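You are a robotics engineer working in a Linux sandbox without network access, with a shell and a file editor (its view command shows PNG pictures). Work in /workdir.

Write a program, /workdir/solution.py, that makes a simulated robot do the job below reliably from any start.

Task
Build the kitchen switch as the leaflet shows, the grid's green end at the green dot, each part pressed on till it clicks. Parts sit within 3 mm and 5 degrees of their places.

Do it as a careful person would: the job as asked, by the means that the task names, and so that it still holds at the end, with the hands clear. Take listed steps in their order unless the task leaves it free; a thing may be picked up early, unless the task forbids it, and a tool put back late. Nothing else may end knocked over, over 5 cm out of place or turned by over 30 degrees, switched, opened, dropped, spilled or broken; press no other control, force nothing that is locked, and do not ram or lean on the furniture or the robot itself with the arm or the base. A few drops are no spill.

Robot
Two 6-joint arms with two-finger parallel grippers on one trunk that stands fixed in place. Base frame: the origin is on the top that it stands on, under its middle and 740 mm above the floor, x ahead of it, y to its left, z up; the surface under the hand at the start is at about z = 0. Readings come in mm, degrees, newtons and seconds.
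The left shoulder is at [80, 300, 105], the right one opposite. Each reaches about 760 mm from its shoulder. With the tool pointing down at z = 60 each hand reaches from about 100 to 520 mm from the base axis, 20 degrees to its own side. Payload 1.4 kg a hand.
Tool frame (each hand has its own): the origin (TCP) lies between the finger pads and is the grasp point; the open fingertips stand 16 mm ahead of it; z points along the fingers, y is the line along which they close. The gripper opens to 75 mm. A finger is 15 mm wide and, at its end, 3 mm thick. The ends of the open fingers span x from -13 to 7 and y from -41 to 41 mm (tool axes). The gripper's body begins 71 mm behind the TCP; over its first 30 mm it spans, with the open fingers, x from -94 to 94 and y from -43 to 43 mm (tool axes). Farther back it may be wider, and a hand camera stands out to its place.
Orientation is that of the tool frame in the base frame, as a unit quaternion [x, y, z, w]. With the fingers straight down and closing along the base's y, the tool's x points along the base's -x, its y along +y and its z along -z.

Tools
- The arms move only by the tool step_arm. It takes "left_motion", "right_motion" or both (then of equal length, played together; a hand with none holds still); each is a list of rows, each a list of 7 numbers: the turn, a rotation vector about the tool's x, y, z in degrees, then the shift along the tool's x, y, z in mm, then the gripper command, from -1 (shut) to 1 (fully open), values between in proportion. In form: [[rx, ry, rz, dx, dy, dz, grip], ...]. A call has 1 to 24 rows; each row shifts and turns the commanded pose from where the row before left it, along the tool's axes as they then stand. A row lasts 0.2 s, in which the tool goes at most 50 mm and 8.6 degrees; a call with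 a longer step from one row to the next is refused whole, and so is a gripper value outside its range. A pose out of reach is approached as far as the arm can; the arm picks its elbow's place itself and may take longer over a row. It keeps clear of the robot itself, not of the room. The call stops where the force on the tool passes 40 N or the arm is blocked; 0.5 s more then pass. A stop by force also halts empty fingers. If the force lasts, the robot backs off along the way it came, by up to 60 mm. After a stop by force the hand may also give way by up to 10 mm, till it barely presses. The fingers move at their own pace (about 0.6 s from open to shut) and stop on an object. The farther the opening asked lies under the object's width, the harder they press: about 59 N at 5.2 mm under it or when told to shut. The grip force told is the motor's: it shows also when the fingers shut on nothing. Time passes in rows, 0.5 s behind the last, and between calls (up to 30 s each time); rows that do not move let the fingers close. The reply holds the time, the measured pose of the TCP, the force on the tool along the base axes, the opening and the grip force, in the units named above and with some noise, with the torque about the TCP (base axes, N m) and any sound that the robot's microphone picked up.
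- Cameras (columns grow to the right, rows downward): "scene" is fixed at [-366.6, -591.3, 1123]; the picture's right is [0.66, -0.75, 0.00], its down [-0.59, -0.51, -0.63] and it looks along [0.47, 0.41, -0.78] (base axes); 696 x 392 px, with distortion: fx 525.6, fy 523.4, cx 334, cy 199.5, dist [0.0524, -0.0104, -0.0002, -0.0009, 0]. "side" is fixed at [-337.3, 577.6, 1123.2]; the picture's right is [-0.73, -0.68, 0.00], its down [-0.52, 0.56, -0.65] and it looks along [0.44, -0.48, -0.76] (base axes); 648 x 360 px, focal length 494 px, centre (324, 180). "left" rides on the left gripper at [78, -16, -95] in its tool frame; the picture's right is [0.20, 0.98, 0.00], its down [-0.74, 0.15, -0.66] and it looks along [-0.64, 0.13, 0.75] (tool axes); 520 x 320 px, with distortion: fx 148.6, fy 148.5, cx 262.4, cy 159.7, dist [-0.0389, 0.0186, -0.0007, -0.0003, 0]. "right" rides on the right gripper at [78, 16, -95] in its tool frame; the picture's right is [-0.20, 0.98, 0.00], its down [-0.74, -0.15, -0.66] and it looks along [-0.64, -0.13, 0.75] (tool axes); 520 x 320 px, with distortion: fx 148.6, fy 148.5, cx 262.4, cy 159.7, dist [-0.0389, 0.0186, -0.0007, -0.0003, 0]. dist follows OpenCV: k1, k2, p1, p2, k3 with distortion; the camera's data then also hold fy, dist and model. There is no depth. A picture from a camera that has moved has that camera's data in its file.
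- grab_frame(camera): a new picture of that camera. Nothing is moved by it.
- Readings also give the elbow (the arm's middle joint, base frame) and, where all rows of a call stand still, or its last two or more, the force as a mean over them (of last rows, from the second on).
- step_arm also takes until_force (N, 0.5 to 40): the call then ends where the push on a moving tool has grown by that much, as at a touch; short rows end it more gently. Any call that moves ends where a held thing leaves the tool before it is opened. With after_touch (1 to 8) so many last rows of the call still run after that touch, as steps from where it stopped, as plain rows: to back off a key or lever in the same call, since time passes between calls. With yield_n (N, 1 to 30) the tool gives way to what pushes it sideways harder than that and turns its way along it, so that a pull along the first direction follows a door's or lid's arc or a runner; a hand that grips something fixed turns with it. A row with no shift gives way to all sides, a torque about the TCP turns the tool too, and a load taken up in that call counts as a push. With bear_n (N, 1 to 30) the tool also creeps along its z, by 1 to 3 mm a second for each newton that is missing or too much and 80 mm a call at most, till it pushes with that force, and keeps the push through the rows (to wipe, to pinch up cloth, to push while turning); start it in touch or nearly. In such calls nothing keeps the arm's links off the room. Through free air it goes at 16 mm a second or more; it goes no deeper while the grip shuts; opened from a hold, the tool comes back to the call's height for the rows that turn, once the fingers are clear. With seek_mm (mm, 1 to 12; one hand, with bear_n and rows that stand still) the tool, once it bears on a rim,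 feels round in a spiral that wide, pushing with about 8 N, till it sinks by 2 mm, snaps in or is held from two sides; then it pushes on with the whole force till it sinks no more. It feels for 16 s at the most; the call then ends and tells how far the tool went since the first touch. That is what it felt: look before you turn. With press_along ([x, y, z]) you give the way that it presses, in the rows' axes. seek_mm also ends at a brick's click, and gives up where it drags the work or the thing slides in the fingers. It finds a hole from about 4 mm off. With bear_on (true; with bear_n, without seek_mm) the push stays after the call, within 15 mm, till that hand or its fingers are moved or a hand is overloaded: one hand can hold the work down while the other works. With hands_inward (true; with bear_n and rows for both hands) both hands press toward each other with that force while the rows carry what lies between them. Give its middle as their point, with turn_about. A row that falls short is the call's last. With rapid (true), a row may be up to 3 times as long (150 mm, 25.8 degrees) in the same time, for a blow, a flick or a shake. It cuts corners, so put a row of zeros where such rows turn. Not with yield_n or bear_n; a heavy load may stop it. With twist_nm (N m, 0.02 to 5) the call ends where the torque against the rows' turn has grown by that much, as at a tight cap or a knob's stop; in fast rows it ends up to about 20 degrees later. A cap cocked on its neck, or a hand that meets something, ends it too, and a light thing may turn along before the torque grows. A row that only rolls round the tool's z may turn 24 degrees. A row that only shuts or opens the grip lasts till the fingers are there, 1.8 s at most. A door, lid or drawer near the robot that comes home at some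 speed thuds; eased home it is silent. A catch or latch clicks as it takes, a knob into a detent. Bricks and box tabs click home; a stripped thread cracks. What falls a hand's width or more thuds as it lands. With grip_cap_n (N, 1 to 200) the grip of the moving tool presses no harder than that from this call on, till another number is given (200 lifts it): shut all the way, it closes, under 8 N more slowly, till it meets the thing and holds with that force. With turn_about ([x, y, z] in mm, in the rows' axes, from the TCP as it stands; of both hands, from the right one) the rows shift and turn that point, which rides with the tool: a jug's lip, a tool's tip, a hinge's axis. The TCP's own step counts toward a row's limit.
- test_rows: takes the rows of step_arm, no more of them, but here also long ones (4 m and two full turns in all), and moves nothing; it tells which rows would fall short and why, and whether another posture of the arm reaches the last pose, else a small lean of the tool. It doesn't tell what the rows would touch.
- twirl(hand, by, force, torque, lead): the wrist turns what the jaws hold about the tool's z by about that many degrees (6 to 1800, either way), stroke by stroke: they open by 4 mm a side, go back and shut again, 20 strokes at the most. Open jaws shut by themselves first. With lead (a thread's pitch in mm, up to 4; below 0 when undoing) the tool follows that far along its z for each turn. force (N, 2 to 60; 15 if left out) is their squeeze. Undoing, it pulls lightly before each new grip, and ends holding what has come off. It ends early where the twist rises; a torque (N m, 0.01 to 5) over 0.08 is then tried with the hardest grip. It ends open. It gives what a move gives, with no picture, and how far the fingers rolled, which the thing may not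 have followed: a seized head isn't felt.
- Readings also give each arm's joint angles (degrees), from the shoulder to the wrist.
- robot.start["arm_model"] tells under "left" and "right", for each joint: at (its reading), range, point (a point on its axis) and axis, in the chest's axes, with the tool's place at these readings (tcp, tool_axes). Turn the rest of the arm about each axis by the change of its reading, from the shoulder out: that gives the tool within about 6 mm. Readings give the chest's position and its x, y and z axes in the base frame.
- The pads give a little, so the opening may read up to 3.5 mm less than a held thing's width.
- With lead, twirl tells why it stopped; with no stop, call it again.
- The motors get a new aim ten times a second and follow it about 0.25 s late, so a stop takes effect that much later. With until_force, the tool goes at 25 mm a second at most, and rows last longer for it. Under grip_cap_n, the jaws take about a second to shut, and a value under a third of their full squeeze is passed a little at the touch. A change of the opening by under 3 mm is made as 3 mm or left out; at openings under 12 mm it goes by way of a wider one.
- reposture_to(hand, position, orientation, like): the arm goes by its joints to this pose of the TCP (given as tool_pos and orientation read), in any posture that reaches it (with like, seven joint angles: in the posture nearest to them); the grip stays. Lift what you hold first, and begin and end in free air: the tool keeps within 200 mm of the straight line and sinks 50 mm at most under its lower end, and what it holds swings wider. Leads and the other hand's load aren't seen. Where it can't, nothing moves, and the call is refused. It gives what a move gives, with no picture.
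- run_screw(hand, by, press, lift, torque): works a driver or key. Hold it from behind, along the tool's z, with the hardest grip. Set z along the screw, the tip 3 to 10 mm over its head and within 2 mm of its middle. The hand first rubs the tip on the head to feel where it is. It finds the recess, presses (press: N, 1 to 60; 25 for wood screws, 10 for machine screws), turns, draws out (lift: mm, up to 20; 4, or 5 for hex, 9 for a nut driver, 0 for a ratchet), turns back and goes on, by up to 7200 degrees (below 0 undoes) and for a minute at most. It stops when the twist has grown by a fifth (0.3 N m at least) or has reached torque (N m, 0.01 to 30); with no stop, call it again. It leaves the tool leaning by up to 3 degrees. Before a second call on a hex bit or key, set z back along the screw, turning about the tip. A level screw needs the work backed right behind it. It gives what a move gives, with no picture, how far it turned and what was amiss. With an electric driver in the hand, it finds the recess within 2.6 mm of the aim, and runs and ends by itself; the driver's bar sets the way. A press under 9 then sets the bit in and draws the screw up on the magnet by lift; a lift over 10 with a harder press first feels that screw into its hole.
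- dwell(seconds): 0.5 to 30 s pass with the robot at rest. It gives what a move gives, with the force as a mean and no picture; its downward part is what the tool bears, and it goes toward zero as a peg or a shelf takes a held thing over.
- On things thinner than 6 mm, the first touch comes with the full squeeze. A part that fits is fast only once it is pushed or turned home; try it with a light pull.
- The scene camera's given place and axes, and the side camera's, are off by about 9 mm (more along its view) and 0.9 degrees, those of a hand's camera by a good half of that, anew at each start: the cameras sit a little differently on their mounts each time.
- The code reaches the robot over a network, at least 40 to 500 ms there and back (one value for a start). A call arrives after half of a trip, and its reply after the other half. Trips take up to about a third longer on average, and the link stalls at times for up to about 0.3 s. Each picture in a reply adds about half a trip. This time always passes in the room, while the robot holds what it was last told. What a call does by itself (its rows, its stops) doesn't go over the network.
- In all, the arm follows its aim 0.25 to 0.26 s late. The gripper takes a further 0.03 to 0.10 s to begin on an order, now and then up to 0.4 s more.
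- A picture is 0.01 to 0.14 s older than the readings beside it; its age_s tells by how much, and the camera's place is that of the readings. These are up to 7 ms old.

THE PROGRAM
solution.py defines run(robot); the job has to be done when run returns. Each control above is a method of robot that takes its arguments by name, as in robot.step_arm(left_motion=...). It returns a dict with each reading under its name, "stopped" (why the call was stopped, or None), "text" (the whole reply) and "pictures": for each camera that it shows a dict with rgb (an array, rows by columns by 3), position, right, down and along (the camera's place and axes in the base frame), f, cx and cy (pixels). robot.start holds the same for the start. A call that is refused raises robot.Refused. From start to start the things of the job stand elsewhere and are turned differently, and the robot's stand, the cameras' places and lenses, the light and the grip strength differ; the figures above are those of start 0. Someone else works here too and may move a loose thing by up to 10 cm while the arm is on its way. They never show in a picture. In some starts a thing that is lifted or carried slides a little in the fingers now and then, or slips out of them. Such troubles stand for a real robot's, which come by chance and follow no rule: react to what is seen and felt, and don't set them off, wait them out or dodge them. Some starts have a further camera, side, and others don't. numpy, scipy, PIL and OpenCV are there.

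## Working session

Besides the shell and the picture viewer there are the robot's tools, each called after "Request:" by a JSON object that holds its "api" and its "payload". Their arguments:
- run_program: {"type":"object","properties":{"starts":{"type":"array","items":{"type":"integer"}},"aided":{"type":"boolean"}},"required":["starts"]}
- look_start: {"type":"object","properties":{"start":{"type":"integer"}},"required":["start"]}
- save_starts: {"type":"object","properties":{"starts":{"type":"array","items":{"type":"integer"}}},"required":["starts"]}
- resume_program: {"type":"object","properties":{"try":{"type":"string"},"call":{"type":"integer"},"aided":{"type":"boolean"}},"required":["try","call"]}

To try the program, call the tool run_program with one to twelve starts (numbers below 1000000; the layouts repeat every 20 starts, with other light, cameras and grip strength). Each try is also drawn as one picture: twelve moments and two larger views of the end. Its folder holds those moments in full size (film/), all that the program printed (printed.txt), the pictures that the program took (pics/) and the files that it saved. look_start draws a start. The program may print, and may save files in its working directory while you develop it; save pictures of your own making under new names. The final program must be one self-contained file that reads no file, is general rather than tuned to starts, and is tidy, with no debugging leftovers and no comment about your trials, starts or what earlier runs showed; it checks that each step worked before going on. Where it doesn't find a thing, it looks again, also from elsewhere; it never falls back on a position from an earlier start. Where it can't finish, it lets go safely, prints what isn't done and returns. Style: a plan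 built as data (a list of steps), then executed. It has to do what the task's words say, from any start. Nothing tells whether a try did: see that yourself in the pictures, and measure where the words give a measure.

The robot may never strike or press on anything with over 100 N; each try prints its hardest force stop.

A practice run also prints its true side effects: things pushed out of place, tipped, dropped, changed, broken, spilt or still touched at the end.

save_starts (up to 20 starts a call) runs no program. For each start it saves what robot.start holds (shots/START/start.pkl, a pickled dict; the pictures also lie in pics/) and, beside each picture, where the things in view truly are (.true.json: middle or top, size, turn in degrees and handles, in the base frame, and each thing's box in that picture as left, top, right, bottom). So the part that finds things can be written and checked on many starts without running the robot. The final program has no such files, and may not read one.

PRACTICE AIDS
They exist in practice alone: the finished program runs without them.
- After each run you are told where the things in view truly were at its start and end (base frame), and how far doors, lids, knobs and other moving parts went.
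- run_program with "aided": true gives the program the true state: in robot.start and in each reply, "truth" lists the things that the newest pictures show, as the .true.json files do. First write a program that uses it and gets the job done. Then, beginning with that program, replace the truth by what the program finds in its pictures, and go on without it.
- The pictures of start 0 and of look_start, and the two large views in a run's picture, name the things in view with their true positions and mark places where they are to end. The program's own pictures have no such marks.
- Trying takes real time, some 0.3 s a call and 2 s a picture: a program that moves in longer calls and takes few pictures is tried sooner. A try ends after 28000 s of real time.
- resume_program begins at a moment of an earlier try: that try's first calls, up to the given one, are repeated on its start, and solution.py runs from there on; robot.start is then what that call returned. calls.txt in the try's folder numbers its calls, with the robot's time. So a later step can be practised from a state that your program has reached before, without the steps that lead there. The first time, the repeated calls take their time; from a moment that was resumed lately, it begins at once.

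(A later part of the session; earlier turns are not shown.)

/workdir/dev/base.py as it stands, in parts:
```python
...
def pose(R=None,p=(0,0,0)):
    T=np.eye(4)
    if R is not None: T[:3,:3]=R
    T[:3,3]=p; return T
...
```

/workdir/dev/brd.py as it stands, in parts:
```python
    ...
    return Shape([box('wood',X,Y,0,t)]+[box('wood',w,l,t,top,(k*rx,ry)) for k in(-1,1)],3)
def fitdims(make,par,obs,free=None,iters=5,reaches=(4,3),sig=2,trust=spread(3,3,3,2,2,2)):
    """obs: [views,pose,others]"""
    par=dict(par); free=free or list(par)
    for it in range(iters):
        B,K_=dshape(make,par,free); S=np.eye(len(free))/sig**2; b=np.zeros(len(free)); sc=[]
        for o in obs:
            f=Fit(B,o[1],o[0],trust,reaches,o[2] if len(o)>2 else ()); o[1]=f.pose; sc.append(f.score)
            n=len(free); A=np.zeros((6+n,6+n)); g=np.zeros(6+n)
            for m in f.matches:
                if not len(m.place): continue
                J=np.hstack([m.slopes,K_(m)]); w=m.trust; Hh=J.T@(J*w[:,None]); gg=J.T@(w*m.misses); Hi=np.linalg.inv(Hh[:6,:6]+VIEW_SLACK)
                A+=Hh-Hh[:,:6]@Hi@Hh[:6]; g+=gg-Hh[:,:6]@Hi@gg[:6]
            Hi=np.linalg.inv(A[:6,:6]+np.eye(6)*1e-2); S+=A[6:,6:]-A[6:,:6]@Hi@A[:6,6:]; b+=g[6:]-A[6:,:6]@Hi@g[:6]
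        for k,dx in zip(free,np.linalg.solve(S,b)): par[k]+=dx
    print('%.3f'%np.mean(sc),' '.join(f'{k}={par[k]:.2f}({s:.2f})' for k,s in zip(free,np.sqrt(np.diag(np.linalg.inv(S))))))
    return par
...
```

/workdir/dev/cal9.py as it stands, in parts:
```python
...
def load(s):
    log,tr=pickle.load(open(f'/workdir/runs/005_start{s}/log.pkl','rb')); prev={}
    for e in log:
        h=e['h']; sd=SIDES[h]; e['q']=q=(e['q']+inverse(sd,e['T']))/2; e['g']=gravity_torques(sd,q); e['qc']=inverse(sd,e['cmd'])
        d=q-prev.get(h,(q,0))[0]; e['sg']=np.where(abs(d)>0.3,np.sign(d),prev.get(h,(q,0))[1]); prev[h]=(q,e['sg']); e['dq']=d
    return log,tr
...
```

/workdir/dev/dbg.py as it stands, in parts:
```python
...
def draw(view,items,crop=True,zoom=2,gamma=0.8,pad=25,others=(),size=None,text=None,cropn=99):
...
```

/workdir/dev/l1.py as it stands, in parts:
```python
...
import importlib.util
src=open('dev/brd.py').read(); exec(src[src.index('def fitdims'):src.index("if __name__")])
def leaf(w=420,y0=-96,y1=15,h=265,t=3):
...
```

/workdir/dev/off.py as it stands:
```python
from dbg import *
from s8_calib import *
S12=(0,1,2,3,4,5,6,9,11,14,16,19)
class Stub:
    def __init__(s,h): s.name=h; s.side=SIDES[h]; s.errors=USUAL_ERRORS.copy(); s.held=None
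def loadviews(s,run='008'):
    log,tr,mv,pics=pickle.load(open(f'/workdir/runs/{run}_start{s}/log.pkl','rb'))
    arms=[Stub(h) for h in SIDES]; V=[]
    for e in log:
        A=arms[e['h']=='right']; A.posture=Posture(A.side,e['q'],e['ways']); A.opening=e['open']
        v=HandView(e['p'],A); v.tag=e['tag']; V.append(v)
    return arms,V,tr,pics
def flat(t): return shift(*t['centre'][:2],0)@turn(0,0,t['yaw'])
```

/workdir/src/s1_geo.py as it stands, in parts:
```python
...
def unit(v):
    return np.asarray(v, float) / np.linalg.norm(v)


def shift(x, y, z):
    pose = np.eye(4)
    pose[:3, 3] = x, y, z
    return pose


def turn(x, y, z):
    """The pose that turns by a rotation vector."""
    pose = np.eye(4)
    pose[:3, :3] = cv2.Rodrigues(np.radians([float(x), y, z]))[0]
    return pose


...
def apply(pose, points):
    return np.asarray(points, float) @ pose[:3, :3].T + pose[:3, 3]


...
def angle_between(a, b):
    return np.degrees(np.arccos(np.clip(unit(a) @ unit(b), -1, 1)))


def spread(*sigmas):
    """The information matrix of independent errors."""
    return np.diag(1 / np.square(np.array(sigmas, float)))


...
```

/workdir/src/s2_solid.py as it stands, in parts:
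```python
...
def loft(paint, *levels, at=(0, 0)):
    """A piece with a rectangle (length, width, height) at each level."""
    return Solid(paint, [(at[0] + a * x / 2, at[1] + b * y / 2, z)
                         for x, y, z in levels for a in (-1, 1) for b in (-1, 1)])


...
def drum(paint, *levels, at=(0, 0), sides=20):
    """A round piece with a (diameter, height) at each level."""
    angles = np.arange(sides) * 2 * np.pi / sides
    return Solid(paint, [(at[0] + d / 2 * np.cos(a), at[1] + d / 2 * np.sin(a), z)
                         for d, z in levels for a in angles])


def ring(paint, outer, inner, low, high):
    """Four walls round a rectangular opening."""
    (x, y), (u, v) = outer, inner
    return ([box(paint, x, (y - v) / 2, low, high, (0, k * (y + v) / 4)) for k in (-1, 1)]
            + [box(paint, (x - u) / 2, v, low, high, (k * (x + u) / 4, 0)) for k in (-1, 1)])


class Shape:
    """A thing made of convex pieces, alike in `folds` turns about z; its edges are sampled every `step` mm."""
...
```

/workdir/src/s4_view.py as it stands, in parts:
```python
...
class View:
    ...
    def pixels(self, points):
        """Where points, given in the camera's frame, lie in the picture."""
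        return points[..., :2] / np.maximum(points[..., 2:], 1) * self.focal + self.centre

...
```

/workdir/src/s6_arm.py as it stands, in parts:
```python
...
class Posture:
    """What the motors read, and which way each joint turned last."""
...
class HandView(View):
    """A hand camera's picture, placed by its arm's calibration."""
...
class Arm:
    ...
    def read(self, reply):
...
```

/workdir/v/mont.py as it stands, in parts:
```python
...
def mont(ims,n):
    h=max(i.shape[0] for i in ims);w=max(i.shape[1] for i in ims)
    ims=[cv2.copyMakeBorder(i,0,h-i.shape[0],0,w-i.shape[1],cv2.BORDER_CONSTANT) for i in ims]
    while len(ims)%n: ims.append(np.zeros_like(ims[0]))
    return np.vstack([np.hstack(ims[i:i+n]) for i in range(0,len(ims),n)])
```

Request:
{"api": "run_program", "payload": {"starts": [1,3,4,7,8,10,13,15], "aided": true}}

```text
start 1: the program ran to its end; ended at 546 s after 201 calls; force stops 0; side effects: none; picture: runs/009_start1/film.png
truly, at the start (base frame, mm): switch mounting block middle [244.0, -83.0, 23.0], turned 154.0 degrees; switch grid middle [388.0, 257.0, 16.0], turned 71.0 degrees; dimmer module middle [227.0, -416.0, 21.0], turned -19.0 degrees; black switch module middle [433.0, -424.0, 20.0], turned -98.0 degrees; red switch module middle [425.0, -290.0, 20.0], turned 41.0 degrees; fuse module middle [327.0, -432.0, 20.0], turned -123.0 degrees; switch cover plate middle [221.0, 241.0, 16.0], turned 44.0 degrees; fuse carrier middle [276.0, -352.0, 16.0], turned 166.0 degrees; dimmer knob middle [222.0, -314.0, 17.0], turned 29.0 degrees; switch module board middle [331.0, -337.0, 13.0], turned -90.0 degrees; switch frame board middle [292.0, 212.0, 9.0], turned -84.0 degrees; switch leaflet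 middle [561.0, 8.0, 133.0], turned -88.0 degrees
truly, at the end (base frame, mm): switch mounting block middle [244.0, -83.0, 23.0], turned 154.0 degrees; switch grid middle [388.0, 257.0, 16.0], turned 71.0 degrees; dimmer module middle [227.0, -416.0, 21.0], turned -19.0 degrees; black switch module middle [433.0, -424.0, 20.0], turned -98.0 degrees; red switch module middle [425.0, -290.0, 20.0], turned 41.0 degrees; fuse module middle [327.0, -432.0, 20.0], turned -123.0 degrees; switch cover plate middle [221.0, 241.0, 16.0], turned 44.0 degrees; fuse carrier middle [276.0, -352.0, 16.0], turned 166.0 degrees; dimmer knob middle [222.0, -314.0, 17.0], turned 29.0 degrees; switch module board middle [331.0, -337.0, 13.0], turned -90.0 degrees; switch frame board middle [292.0, 212.0, 9.0], turned -84.0 degrees
board 0.18714242768369996
board 0.5085477319181668
leaflet 0.49920954638188536
blk [ 0.2 -0.2 -0.1] leaf [ 1.5  0.7 -0.4] cpu 19.111853615
81 28.918508295

start 3: the program ran to its end; ended at 446 s after 191 calls; force stops 0; side effects: none; picture: runs/009_start3/film.png
truly, at the start (base frame, mm): switch mounting block middle [244.0, 11.0, 23.0], turned 180.0 degrees; switch grid middle [343.0, 311.0, 18.0], turned -73.0 degrees; dimmer module middle [378.0, -324.0, 21.0], turned 11.0 degrees; black switch module middle [289.0, -254.0, 20.0], turned 172.0 degrees; red switch module middle [254.0, -197.0, 20.0], turned -69.0 degrees; fuse module middle [317.0, -321.0, 20.0], turned -18.0 degrees; switch cover plate middle [191.0, 242.0, 16.0], turned 54.0 degrees; fuse carrier middle [280.0, -158.0, 16.0], turned -86.0 degrees; dimmer knob middle [226.0, -142.0, 17.0], turned -17.0 degrees; switch frame board middle [292.0, 269.0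, 9.0], turned -94.0 degrees; switch module board middle [288.0, -237.0, 13.0], turned -87.0 degrees; switch leaflet middle [548.0, 11.0, 133.0], turned -92.0 degrees
truly, at the end (base frame, mm): switch mounting block middle [244.0, 11.0, 23.0], turned 180.0 degrees; switch grid middle [343.0, 311.0, 18.0], turned -73.0 degrees; dimmer module middle [378.0, -324.0, 21.0], turned 11.0 degrees; black switch module middle [289.0, -254.0, 20.0], turned 172.0 degrees; red switch module middle [254.0, -197.0, 20.0], turned -69.0 degrees; fuse module middle [317.0, -321.0, 20.0], turned -18.0 degrees; switch cover plate middle [191.0, 242.0, 16.0], turned 54.0 degrees; switch frame board middle [292.0, 269.0, 9.0], turned -94.0 degrees; switch module board middle [288.0, -237.0, 13.0], turned -87.0 degrees
board 0.38841589619345684
board 0.29982087462760243
leaflet 0.5721506330242191
blk [ 0.4 -0.2 -0.2] leaf [-0.8  0.2 -0.4] cpu 21.199302068
80 29.590982439

start 4: the program ran to its end; ended at 568 s after 213 calls; force stops 0; side effects: none; picture: runs/009_start4/film.png
truly, at the start (base frame, mm): switch mounting block middle [230.0, 36.0, 23.0], turned 5.0 degrees; switch grid middle [394.0, 260.0, 14.0], turned -96.0 degrees; dimmer module middle [236.0, -208.0, 21.0], turned 144.0 degrees; black switch module middle [425.0, -105.0, 20.0], turned 150.0 degrees; red switch module middle [373.0, -278.0, 17.0], turned -78.0 degrees; fuse module middle [263.0, -112.0, 20.0], turned 0.0 degrees; switch cover plate middle [270.0, 403.0, 16.0], turned 121.0 degrees; fuse carrier middle [393.0, -165.0, 16.0], turned 77.0 degrees; dimmer knob middle [439.0, -204.0, 17.0], turned 83.0 degrees; switch frame board middle [340.0, 356.0, 9.0], turned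 -88.0 degrees; switch module board middle [335.0, -168.0, 13.0], turned -86.0 degrees; switch leaflet middle [586.0, 52.0, 133.0], turned -93.0 degrees
truly, at the end (base frame, mm): switch mounting block middle [230.0, 36.0, 23.0], turned 5.0 degrees; switch grid middle [394.0, 260.0, 14.0], turned -96.0 degrees; dimmer module middle [236.0, -208.0, 21.0], turned 144.0 degrees; black switch module middle [425.0, -105.0, 20.0], turned 150.0 degrees; red switch module middle [373.0, -278.0, 17.0], turned -78.0 degrees; fuse module middle [263.0, -112.0, 20.0], turned 0.0 degrees; switch cover plate middle [270.0, 403.0, 16.0], turned 121.0 degrees; fuse carrier middle [393.0, -165.0, 16.0], turned 77.0 degrees; dimmer knob middle [439.0, -204.0, 17.0], turned 83.0 degrees; switch frame board middle [340.0, 356.0, 9.0], turned -88.0 degrees; switch module board middle [335.0, -168.0, 13.0], turned -86.0 degrees; switch leaflet middle [586.0, 52.0, 133.0], turned -93.0 degrees
board 0.3397401868903703
board 0.3702940629129827
leaflet 0.5207096650586023
blk [ 0.1 -0.5  0.4] leaf [-0.4  1.1  0.1] cpu 28.641911396
87 37.251027214

start 7: the program ran to its end; ended at 454 s after 192 calls; force stops 0; side effects: none; picture: runs/009_start7/film.png
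truly, at the start (base frame, mm): switch mounting block middle [248.0, -32.0, 23.0], turned -45.0 degrees; switch grid middle [384.0, 277.0, 18.0], turned -131.0 degrees; dimmer module middle [420.0, -318.0, 21.0], turned -110.0 degrees; black switch module middle [279.0, -238.0, 20.0], turned -161.0 degrees; red switch module middle [347.0, -390.0, 17.0], turned -81.0 degrees; fuse module middle [337.0, -233.0, 20.0], turned 28.0 degrees; switch cover plate middle [235.0, 304.0, 16.0], turned 122.0 degrees; fuse carrier middle [394.0, -239.0, 16.0], turned 48.0 degrees; dimmer knob middle [444.0, -171.0, 12.0], turned -106.0 degrees; switch module board middle [330.0, -280.0, 13.0], turned -90.0 degrees; switch frame board middle [333.0, 242.0, 9.0], turned -103.0 degrees; switch leaflet middle [591.0, -80.0, 133.0], turned -90.0 degrees
truly, at the end (base frame, mm): switch mounting block middle [248.0, -32.0, 23.0], turned -45.0 degrees; switch grid middle [384.0, 277.0, 18.0], turned -131.0 degrees; dimmer module middle [420.0, -318.0, 21.0], turned -110.0 degrees; black switch module middle [279.0, -238.0, 20.0], turned -161.0 degrees; red switch module middle [347.0, -390.0, 17.0], turned -81.0 degrees; fuse module middle [337.0, -233.0, 20.0], turned 28.0 degrees; switch cover plate middle [235.0, 304.0, 16.0], turned 122.0 degrees; fuse carrier middle [394.0, -239.0, 16.0], turned 48.0 degrees; dimmer knob middle [444.0, -171.0, 12.0], turned -106.0 degrees; switch module board middle [330.0, -280.0, 13.0], turned -90.0 degrees; switch frame board middle [333.0, 242.0, 9.0], turned -103.0 degrees; switch leaflet middle [591.0, -80.0, 133.0], turned -90.0 degrees
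board 0.301734587267514
board 0.41566902154244295
leaflet 0.37513336218473065
blk [-0.5 -0.2 -0.3] leaf [ 3.8  6.9 -0.3] cpu 21.542006926
80 29.855904934

start 8: the program ran to its end; ended at 482 s after 197 calls; force stops 0; side effects: none; picture: runs/009_start8/film.png
truly, at the start (base frame, mm): switch mounting block middle [299.0, -16.0, 23.0], turned 171.0 degrees; switch grid middle [430.0, 181.0, 16.0], turned 100.0 degrees; dimmer module middle [339.0, -276.0, 21.0], turned 117.0 degrees; black switch module middle [271.0, -269.0, 20.0], turned 106.0 degrees; red switch module middle [397.0, -245.0, 20.0], turned -172.0 degrees; fuse module middle [429.0, -305.0, 20.0], turned 98.0 degrees; switch cover plate middle [258.0, 230.0, 16.0], turned -41.0 degrees; fuse carrier middle [335.0, -384.0, 11.0], turned -109.0 degrees; dimmer knob middle [222.0, -247.0, 17.0], turned -112.0 degrees; switch module board middle [329.0, -273.0, 13.0], turned -94.0 degrees; switch frame board middle [330.0, 226.0, 9.0], turned -97.0 degrees; switch leaflet middle [598.0, -40.0, 133.0], turned -88.0 degrees
truly, at the end (base frame, mm): switch mounting block middle [299.0, -16.0, 23.0], turned 171.0 degrees; switch grid middle [430.0, 181.0, 16.0], turned 100.0 degrees; dimmer module middle [339.0, -276.0, 21.0], turned 117.0 degrees; black switch module middle [271.0, -269.0, 20.0], turned 106.0 degrees; red switch module middle [397.0, -245.0, 20.0], turned -172.0 degrees; fuse module middle [429.0, -305.0, 20.0], turned 98.0 degrees; switch cover plate middle [258.0, 230.0, 16.0], turned -41.0 degrees; fuse carrier middle [335.0, -384.0, 11.0], turned -109.0 degrees; dimmer knob middle [222.0, -247.0, 17.0], turned -112.0 degrees; switch module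 board middle [329.0, -273.0, 13.0], turned -94.0 degrees; switch frame board middle [330.0, 226.0, 9.0], turned -97.0 degrees
board 0.29428155142095375
board 0.37653023380559575
leaflet 0.5807391578714485
blk [-0.1 -0.1 -0.4] leaf [-0.9  0.2 -0.4] cpu 22.900801165
80 32.23668699

start 10: the program ran to its end; ended at 466 s after 193 calls; force stops 0; side effects: none; picture: runs/009_start10/film.png
truly, at the start (base frame, mm): switch mounting block middle [346.0, -74.0, 23.0], turned 38.0 degrees; switch grid middle [387.0, 172.0, 17.0], turned -79.0 degrees; dimmer module middle [384.0, -428.0, 18.0], turned -88.0 degrees; black switch module middle [327.0, -313.0, 20.0], turned 118.0 degrees; red switch module middle [278.0, -239.0, 20.0], turned 131.0 degrees; fuse module middle [251.0, -411.0, 20.0], turned -127.0 degrees; switch cover plate middle [252.0, 264.0, 16.0], turned -39.0 degrees; fuse carrier middle [401.0, -302.0, 16.0], turned 177.0 degrees; dimmer knob middle [336.0, -231.0, 17.0], turned -54.0 degrees; switch module board middle [346.0, -324.0, 13.0], turned -82.0 degrees; switch frame board middle [318.0, 207.0, 9.0], turned -96.0 degrees; switch leaflet middle [590.0, -80.0, 133.0], turned -90.0 degrees
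truly, at the end (base frame, mm): switch mounting block middle [346.0, -74.0, 23.0], turned 38.0 degrees; switch grid middle [387.0, 172.0, 17.0], turned -79.0 degrees; dimmer module middle [384.0, -428.0, 18.0], turned -88.0 degrees; black switch module middle [327.0, -313.0, 20.0], turned 118.0 degrees; red switch module middle [278.0, -239.0, 20.0], turned 131.0 degrees; fuse module middle [251.0, -411.0, 20.0], turned -127.0 degrees; switch cover plate middle [252.0, 264.0, 16.0], turned -39.0 degrees; fuse carrier middle [401.0, -302.0, 16.0], turned 177.0 degrees; dimmer knob middle [336.0, -231.0, 17.0], turned -54.0 degrees; switch module board middle [346.0, -324.0, 13.0], turned -82.0 degrees; switch frame board middle [318.0, 207.0, 9.0], turned -96.0 degrees; switch leaflet middle [590.0, -80.0, 133.0], turned -90.0 degrees
board 0.2517153255655318
board 0.37786666919882295
leaflet 0.4177313963712484
blk [0.3 0.2 0.1] leaf [ 0.4 19.5  0.5] cpu 20.073027937
81 29.009425622

start 13: the program ran to its end; ended at 504 s after 199 calls; force stops 0; side effects: none; picture: runs/009_start13/film.png
truly, at the start (base frame, mm): switch mounting block middle [258.0, 47.0, 23.0], turned -164.0 degrees; switch grid middle [396.0, 324.0, 19.0], turned -96.0 degrees; dimmer module middle [313.0, -242.0, 21.0], turned 28.0 degrees; black switch module middle [237.0, -107.0, 20.0], turned -92.0 degrees; red switch module middle [315.0, -181.0, 20.0], turned -66.0 degrees; fuse module middle [416.0, -294.0, 16.0], turned -87.0 degrees; switch cover plate middle [265.0, 348.0, 16.0], turned -13.0 degrees; fuse carrier middle [240.0, -153.0, 16.0], turned 7.0 degrees; dimmer knob middle [368.0, -68.0, 10.0], turned -171.0 degrees; switch frame board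 middle [346.0, 330.0, 9.0], turned -96.0 degrees; switch module board middle [320.0, -185.0, 13.0], turned -87.0 degrees; switch leaflet middle [603.0, 123.0, 133.0], turned -91.0 degrees
truly, at the end (base frame, mm): switch mounting block middle [258.0, 47.0, 23.0], turned -164.0 degrees; switch grid middle [396.0, 324.0, 19.0], turned -96.0 degrees; dimmer module middle [313.0, -242.0, 21.0], turned 28.0 degrees; black switch module middle [237.0, -107.0, 20.0], turned -92.0 degrees; red switch module middle [315.0, -181.0, 20.0], turned -66.0 degrees; fuse module middle [416.0, -294.0, 16.0], turned -87.0 degrees; switch cover plate middle [265.0, 348.0, 16.0], turned -13.0 degrees; fuse carrier middle [240.0, -153.0, 16.0], turned 7.0 degrees; dimmer knob middle [368.0, -68.0, 10.0], turned -171.0 degrees; switch frame board middle [346.0, 330.0, 9.0], turned -96.0 degrees; switch module board middle [320.0, -185.0, 13.0], turned -87.0 degrees; switch leaflet middle [603.0, 123.0, 133.0], turned -91.0 degrees
board 0.2769511737020216
board 0.3884293973538054
leaflet 0.661037663825951
blk [ 0.6 -0.3  0. ] leaf [-0.3  0.9 -0. ] cpu 22.881859581
81 31.627097807

start 15: the program crashed; ended at 93 s after 40 calls; force stops 0; side effects: none; picture: runs/009_start15/film.png
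truly, at the start (base frame, mm): switch mounting block middle [298.0, 59.0, 23.0], turned -89.0 degrees; switch grid middle [374.0, 264.0, 18.0], turned 28.0 degrees; dimmer module middle [292.0, -223.0, 21.0], turned 130.0 degrees; black switch module middle [333.0, -293.0, 17.0], turned -92.0 degrees; red switch module middle [206.0, -154.0, 18.0], turned 178.0 degrees; fuse module middle [349.0, -106.0, 20.0], turned -70.0 degrees; switch cover plate middle [251.0, 405.0, 16.0], turned 110.0 degrees; fuse carrier middle [225.0, -106.0, 16.0], turned -16.0 degrees; dimmer knob middle [331.0, -159.0, 17.0], turned -15.0 degrees; switch frame board middle [305.0, 340.0, 9.0], turned -99.0 degrees; switch module board middle [322.0, -181.0, 13.0], turned -92.0 degrees; switch leaflet middle [593.0, 74.0, 133.0], turned -90.0 degrees
truly, at the end (base frame, mm): switch mounting block middle [218.0, 73.0, 23.0], turned -90.0 degrees; switch grid middle [374.0, 264.0, 18.0], turned 28.0 degrees; dimmer module middle [292.0, -223.0, 21.0], turned 130.0 degrees; black switch module middle [333.0, -293.0, 17.0], turned -92.0 degrees; red switch module middle [206.0, -154.0, 18.0], turned 178.0 degrees; fuse module middle [349.0, -106.0, 20.0], turned -70.0 degrees; switch cover plate middle [251.0, 405.0, 16.0], turned 110.0 degrees; fuse carrier middle [225.0, -106.0, 16.0], turned -16.0 degrees; dimmer knob middle [331.0, -159.0, 17.0], turned -15.0 degrees; switch frame board middle [305.0, 340.0, 9.0], turned -99.0 degrees; switch leaflet middle [593.0, 74.0, 133.0], turned -90.0 degrees; switch module board middle [322.0, -181.0, 13.0], turned -92.0 degrees
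Traceback (most recent call last):
  File "solution.py", line 17, in run
    tag[0]='block'; S.calibrate(A); tag[0]='board'; S.find_board(A)
                    ~~~~~~~~~~~^^^
  File "/workdir/src/s9_survey.py", line 76, in calibrate
    raise Trouble(f"the {arm.name} arm's views of the block don't agree")
s6_arm.Trouble: the left arm's views of the block don't agree
```

```bash
cd /workdir
cat > dev/c9.py <<'E'
from off import *
from s9_survey import *
S9=(1,3,4,7,8,10,13)
NAMES=('switch grid','switch cover plate','dimmer module','black switch module','red switch module','fuse module','fuse carrier','dimmer knob')
def load9(s,tags=None):
    log,tr,o,pics=pickle.load(open(f'/workdir/runs/009_start{s}/log.pkl','rb'))
    arms=[Stub(h) for h in SIDES]; V=[]
    for A,e in zip(arms,o['errors']): A.errors=e
    for e in log:
        if tags and e['tag'] not in tags: continue
        A=arms[e['h']=='right']; A.posture=Posture(A.side,e['q'],e['ways']); A.opening=e['open']
        v=HandView(e['p'],A); v.tag=e['tag']; V.append(v)
    for t in tr.values(): t['c']=apply(o['G'],t['centre'])
    return arms,V,tr,o['P']
def crop(v,c,r,n=160,g=.7):
    c=apply(inv(v.pose),c); u=v.pixels(c); r=r*v.focal/c[2]
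    im=cv2.getRectSubPix(v.image,(int(2*r),int(2*r)),tuple(map(float,u)))[...,::-1]
    return cv2.resize((255*(im/255)**g).astype(np.uint8),(n,n),interpolation=cv2.INTER_CUBIC)
if __name__=='__main__':
    rows=[[] for _ in range(6)]
    for s in (4,8):
        arms,V,tr,P=load9(s,NAMES[2:])
        for r,n in zip(rows,NAMES[2:]): r+=[crop(v,tr[n]['c'],max(tr[n]['size'])*.62+6) for v in V if v.tag==n][:4]
    cv2.imwrite('v/a.png',mont(sum(rows,[]),8))
E
python3 dev/c9.py
```

```text
(no output)
```

View /workdir/v/a.png

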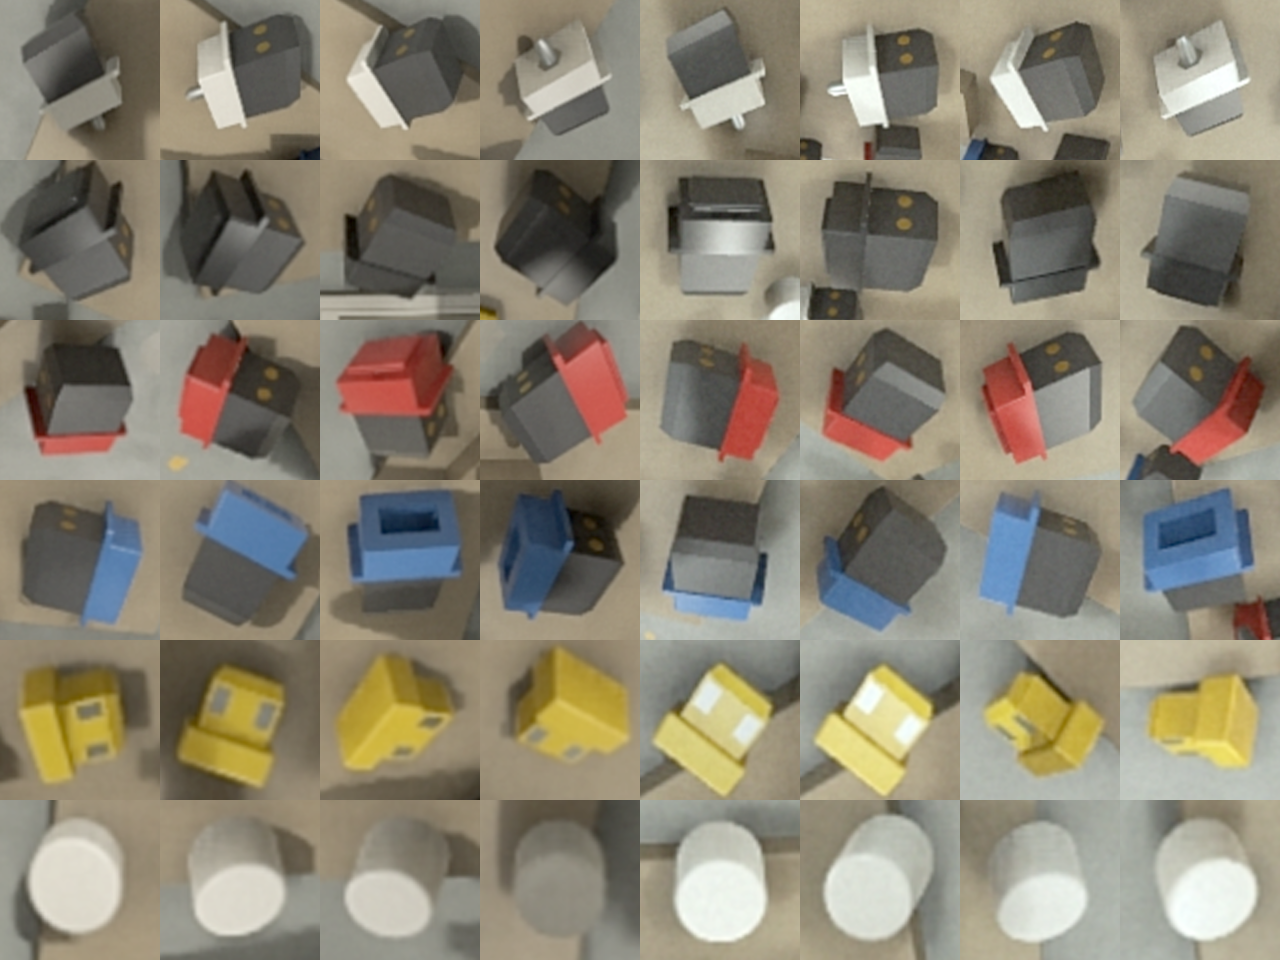

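```bash
cd /workdir; cat > dev/p1.py <<'E'
from c9 import *
src=open('dev/brd.py').read(); exec(src[src.index('def fitdims'):src.index("if __name__")])
def module(kind,hx=23,hy=32,hz=12,fy=38,ft=1.5,bx=20.5,by=29,bz=-25,cz=-20,cx=16,cy=25,rx=19,ry=26,rz=15,sd=6,sz=23,sc=20,se=3,ux=10.6,uy=18.4):
    paint={'dimmer':'white','black':'black','red':'red','fuse':'blue'}[kind]
    S=[loft('dark',(cx,cy,bz),(bx,by,cz),(bx,by,0)),box(paint,hx,fy,0,ft)]
    S+=ring(paint,(hx,hy),(ux,uy),ft,hz) if kind=='fuse' else [box(paint,hx,hy,ft,hz)]
    if kind=='dimmer': S+=[drum('metal',(sd,hz),(sd,sc),(se,sz),sides=16)]
    elif kind!='fuse': S+=[box(paint,rx,ry,hz,rz)]
    return Shape(S,1.5,2)
def carrier(x=15,y=24,z=8,bx=10,by=18,bz=-15,cz=-12,cx=7,cy=15): return Shape([box('yellow',x,y,0,z),loft('yellow',(cx,cy,bz),(bx,by,cz),(bx,by,0))],1.2,2)
def knob(d0=21,d1=21,h=16): return Shape([drum('white',(d0,0),(d1,h),sides=24)],1.5,24)
def grid(X=127,Y=48,t=8,sx=111,sy=39,sz=-5,p=24,wx=21,wy=29.5,g0=-62,g1=-50,gy=36):
    e=1.5*p+wx/2
    S=ring('grey',(X,Y),(2*e,wy),0,t)+ring('grey',(sx,sy),(2*e,wy),sz,0)+[box('grey',p-wx,wy,sz,t,(k*p,0)) for k in(-1,0,1)]
    return Shape(S+[box('green',g1-g0,gy,t,t+.1,((g0+g1)/2,0))],2.5)
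def cover(X=146,Y=58,h=14,ux=96,uy=33,t=11,ix=140,iy=52):
    return Shape(ring('white',(X,Y),(ux,uy),t,h)+ring('white',(X,Y),(ix,iy),0,t),2.5,2)
from functools import partial
MK=dict(zip(NAMES,(grid,cover,*[partial(module,k) for k in('dimmer','black','red','fuse')],carrier,knob)))
if __name__=='__main__':
  for s in map(int,sys.argv[1:]):
    arms,V,tr,P=load9(s,NAMES); out={}
    for n in NAMES:
        sh=MK[n](); W=[v for v in V if v.tag==n]; t=tr[n]; c=t['c']
        R=turn(0,t['tilt'],0) if t['tilt']>50 else np.eye(4)
        F=[]
        for R in ([turn(0,t['tilt'],0),turn(0,180-t['tilt'],0)] if t['tilt']>50 else [turn(0,0,a)@turn(0,t['tilt'],0)@turn(0,0,-a) for a in((0,90,180,270) if t['tilt']>3 else (0,))]):
          for y in (t['yaw'],t['yaw']+180) if t['tilt']<50 else range(0,360,30):
            T=shift(*c)@turn(0,0,y)@R@shift(*-sh.middle); F.append(Fit(sh,T,W,spread(3,3,3,15,15,15),(10,6)))
        f=max(F,key=lambda f:f.score); f=Fit(sh,f.pose,W,spread(3,3,3,15,15,15),NEAR); out[n]=f.pose
        print(s,n[:12],'%.2f'%f.score,apply(f.pose,sh.middle)-c,t['tilt'],'%.0f'%angle_between(f.pose[:3,2],UP),end='|') if f.score<.33 or np.linalg.norm(apply(f.pose,sh.middle)-c)>2.5 else 0
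    print(); pickle.dump(out,open(f'dev/p1_{s}.pkl','wb'))
E
dev/par dev/p1.py 1 3 4 7 8 10 13
cat > dev/p2.py <<'E'
from p1 import *
import inspect
O={n:[] for n in NAMES}
for s in S9:
    arms,V,tr,P=load9(s,NAMES); X=pickle.load(open(f'dev/p1_{s}.pkl','rb'))
    for n in NAMES: O[n].append([[v for v in V if v.tag==n],X[n]])
mod='hx hy hz fy ft bx by bz cz cx cy '
FREE=dict(zip(NAMES,('X Y t sz p wx wy g0 g1 gy','X Y h ux uy t',mod+'sd sz sc se',mod+'rx ry rz',mod+'rx ry rz',mod+'ux uy','x y z bx by bz cz cx cy','d0 d1 h')))
ims=[]
for n in NAMES:
    par={k:v.default for k,v in inspect.signature(MK[n]).parameters.items()}; print(n,end=' ')
    par=fitdims(MK[n],par,O[n],FREE[n].split(),iters=8,trust=spread(3,3,3,8,8,8)); sh=MK[n](**par)
    ims+=[draw(o[0][k],[(sh,o[1])],size=300,pad=8,gamma=.7) for o,k in((O[n][4],1),(O[n][2],3))]
cv2.imwrite('v/a.png',mont(ims,4))
E
python3 dev/p2.py
```

```text
1 switch grid 0.26 [1.25 0.87 0.77] 0 0|1 switch cover 0.31 [0.08 1.49 1.61] 0 1|1 black switch 0.27 [-0.3  -2.32 -0.9 ] 87 88|1 red switch m 0.21 [ 1.23 -2.7  -0.5 ] 87 88|1 fuse module 0.32 [-0.36 -2.72 -0.09] 87 85|
3 dimmer modul 0.21 [ 1.2  -1.22 -0.43] 87 86|3 black switch 0.13 [ 1.22  0.63 -1.45] 87 84|3 red switch m 0.16 [ 1.38  0.26 -1.08] 87 88|3 fuse module 0.23 [ 1.63 -0.56  0.94] 87 88|3 fuse carrier 0.30 [ 0.11 -0.65  0.83] 77 79|
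4 switch cover 0.38 [-0.64  2.65  1.73] 0 0|4 dimmer modul 0.22 [ 0.65 -0.59 -0.54] 87 87|4 black switch 0.15 [-1.26  2.02 -1.78] 87 90|4 red switch m 0.30 [ 0.06 -0.42  0.33] 99 100|4 fuse module 0.25 [0.08 0.53 1.54] 87 87|
7 switch cover 0.28 [-0.68  0.55  1.12] 0 0|7 black switch 0.30 [-0.45 -1.13  1.42] 87 87|7 red switch m 0.13 [ 0.17 -2.69 -2.17] 88 90|
8 dimmer modul 0.27 [ 0.78  0.59 -1.08] 87 89|8 black switch 0.26 [ 1.49 -0.82 -0.7 ] 87 90|8 red switch m 0.22 [-0.18 -1.32 -0.06] 87 87|8 fuse carrier 0.25 [ 1.78  2.44 -1.08] 71 65|
10 dimmer modul 0.19 [ 0.02  1.17 -1.82] 82 84|10 red switch m 0.23 [ 0.03  0.31 -0.11] 87 88|10 fuse module 0.33 [-0.68  0.04  1.95] 87 87|
13 switch grid 0.30 [-0.48  1.07  1.73] 0 1|13 dimmer modul 0.27 [ 0.34 -1.07  0.7 ] 87 88|13 black switch 0.30 [-0.14 -0.65  1.05] 87 88|13 red switch m 0.13 [ 0.44  0.75 -1.84] 87 85|13 fuse module 0.15 [ 0.85  1.33 -0.24] 82 83|
switch grid 0.490 X=126.99(0.12) Y=48.19(0.05) t=7.86(0.03) sz=-3.52(0.05) p=24.51(0.02) wx=21.56(0.03) wy=28.44(0.03) g0=-63.38(0.06) g1=-50.60(0.05) gy=40.15(0.07)
switch cover plate 0.547 X=146.24(0.13) Y=58.52(0.06) h=13.04(0.04) ux=97.52(0.09) uy=30.73(0.03) t=11.15(0.05)
dimmer module 0.448 hx=22.78(0.06) hy=30.01(0.06) hz=13.66(0.03) fy=37.82(0.07) ft=2.62(0.04) bx=21.34(0.08) by=28.04(0.05) bz=-23.71(0.04) cz=-18.63(0.04) cx=17.08(0.11) cy=23.88(0.10) sd=5.77(0.05) sz=24.36(1.39) sc=21.28(0.10) se=2.59(1.44)
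black switch module 0.400 hx=22.25(0.07) hy=29.59(0.07) hz=13.22(0.04) fy=37.46(0.07) ft=2.18(0.04) bx=21.04(0.07) by=28.32(0.05) bz=-23.97(0.04) cz=-18.98(0.04) cx=16.96(0.10) cy=23.88(0.08) rx=17.49(0.14) ry=25.20(0.12) rz=15.11(0.04)
red switch module 0.473 hx=22.56(0.06) hy=29.46(0.06) hz=13.36(0.03) fy=37.12(0.07) ft=2.33(0.04) bx=21.09(0.07) by=28.06(0.05) bz=-23.82(0.04) cz=-18.81(0.04) cx=16.87(0.11) cy=23.69(0.10) rx=15.58(0.11) ry=23.65(0.12) rz=15.81(0.04)
fuse module 0.502 hx=22.86(0.06) hy=29.54(0.06) hz=13.27(0.03) fy=37.32(0.07) ft=2.36(0.04) bx=21.08(0.08) by=28.14(0.05) bz=-23.75(0.05) cz=-18.85(0.04) cx=16.01(0.11) cy=23.76(0.10) ux=10.15(0.10) uy=18.38(0.11)
fuse carrier 0.455 x=13.79(0.08) y=23.49(0.06) z=8.42(0.04) bx=9.65(0.08) by=18.41(0.06) bz=-14.79(0.05) cz=-11.79(0.05) cx=5.82(0.15) cy=14.35(0.16)
dimmer knob 0.623 d0=21.32(0.08) d1=20.94(0.05) h=15.43(0.07)
```

View /workdir/v/a.png

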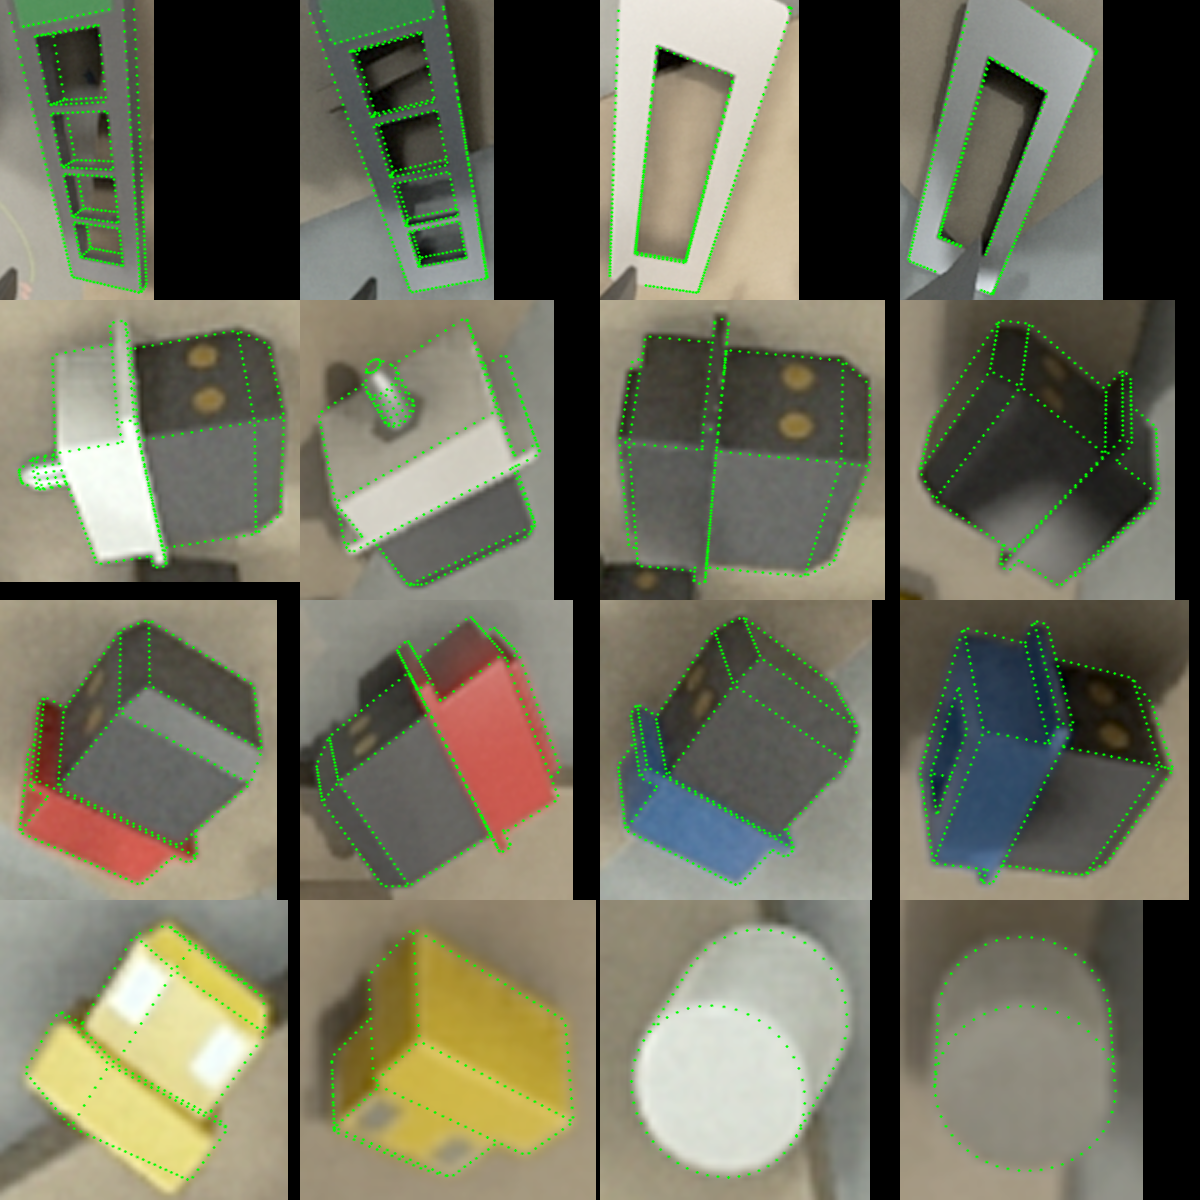

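```bash
cd /workdir; cat > dev/p3.py <<'E'
from c9 import *
import json,glob
for s in range(20):
    tr={}
    for f in glob.glob(f'shots/{s}/pics/*.true.json'): tr.update({t['name']:t for t in json.load(open(f))['things']})
    print(s,' '.join('%s:%d/%d'%(n.replace('switch ','')[:2]+n.split()[-1][0],tr[n]['tilt'],tr[n]['foot_top_z'][0]) if n in tr else '?' for n in NAMES))
ims=[]
for s,n in((13,'dimmer knob'),(7,'dimmer knob')):
    arms,V,tr,P=load9(s,[n]); ims+=[crop(v,tr[n]['c'],20,200) for v in V]
for s,n in((1,'red switch module'),(10,'red switch module'),(7,'red switch module')):
    arms,V,tr,P=load9(s,[n]); T=pickle.load(open(f'dev/p1_{s}.pkl','rb'))[n]; V.sort(key=lambda v:-unit(v.pose[:3,3]-T[:3,3])@T[:3,2]); ims+=[crop(V[0],apply(T,(0,0,14)),24,200)]
cv2.imwrite('v/a.png',mont(ims,6))
E
python3 dev/p3.py
```

```text
0 grg:15/0 cop:0/9 dim:87/8 blm:87/8 rem:86/7 fum:87/8 fuc:77/6 dik:32/-2
1 grg:0/9 cop:0/9 dim:87/8 blm:87/8 rem:87/8 fum:87/8 fuc:77/6 dik:0/9
2 grg:6/7 cop:0/9 dim:87/8 blm:87/8 rem:87/8 fum:87/8 fuc:88/9 dik:0/9
3 grg:3/9 cop:0/9 dim:87/8 blm:87/8 rem:87/8 fum:87/8 fuc:77/6 dik:0/9
4 grg:8/-1 cop:0/9 dim:87/8 blm:87/8 rem:99/-2 fum:87/8 fuc:77/6 dik:0/9
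5 grg:0/9 cop:0/9 dim:87/8 blm:87/7 rem:87/8 fum:69/-3 fuc:77/6 dik:0/9
6 grg:0/12 cop:0/9 dim:63/-3 blm:87/8 rem:87/8 fum:65/-3 fuc:77/6 dik:86/-4
7 grg:3/8 cop:0/9 dim:87/8 blm:87/8 rem:88/-1 fum:87/8 fuc:77/6 dik:36/-2
8 grg:0/9 cop:0/9 dim:87/8 blm:87/8 rem:87/8 fum:87/8 fuc:71/-4 dik:0/9
9 grg:0/9 cop:0/9 dim:87/8 blm:87/8 rem:87/8 fum:87/8 fuc:77/6 dik:0/9
10 grg:6/8 cop:0/9 dim:82/-4 blm:87/8 rem:87/8 fum:87/8 fuc:77/6 dik:0/9
11 grg:14/4 cop:0/9 dim:87/8 blm:87/8 rem:90/8 fum:87/8 fuc:77/6 dik:0/9
12 grg:3/9 cop:0/9 dim:87/8 blm:87/8 rem:87/8 fum:87/8 fuc:77/6 dik:90/-2
13 grg:0/12 cop:0/9 dim:87/8 blm:87/8 rem:87/8 fum:82/-3 fuc:77/6 dik:90/-2
14 grg:17/2 cop:0/9 dim:87/8 blm:87/8 rem:87/8 fum:66/-4 fuc:77/6 dik:0/9
15 grg:18/4 cop:0/9 dim:87/8 blm:105/-1 rem:114/-1 fum:87/8 fuc:77/6 dik:0/9
16 grg:17/3 cop:0/9 dim:87/8 blm:87/8 rem:87/8 fum:87/8 fuc:77/6 dik:0/9
17 grg:8/6 cop:0/9 dim:87/8 blm:0/9 rem:87/8 fum:87/8 fuc:77/6 dik:0/9
18 grg:0/12 cop:0/9 dim:65/-3 blm:87/8 rem:87/8 fum:87/8 fuc:77/6 dik:0/9
19 grg:5/0 cop:0/9 dim:87/8 blm:87/8 rem:87/8 fum:76/-4 fuc:77/6 dik:0/9
```

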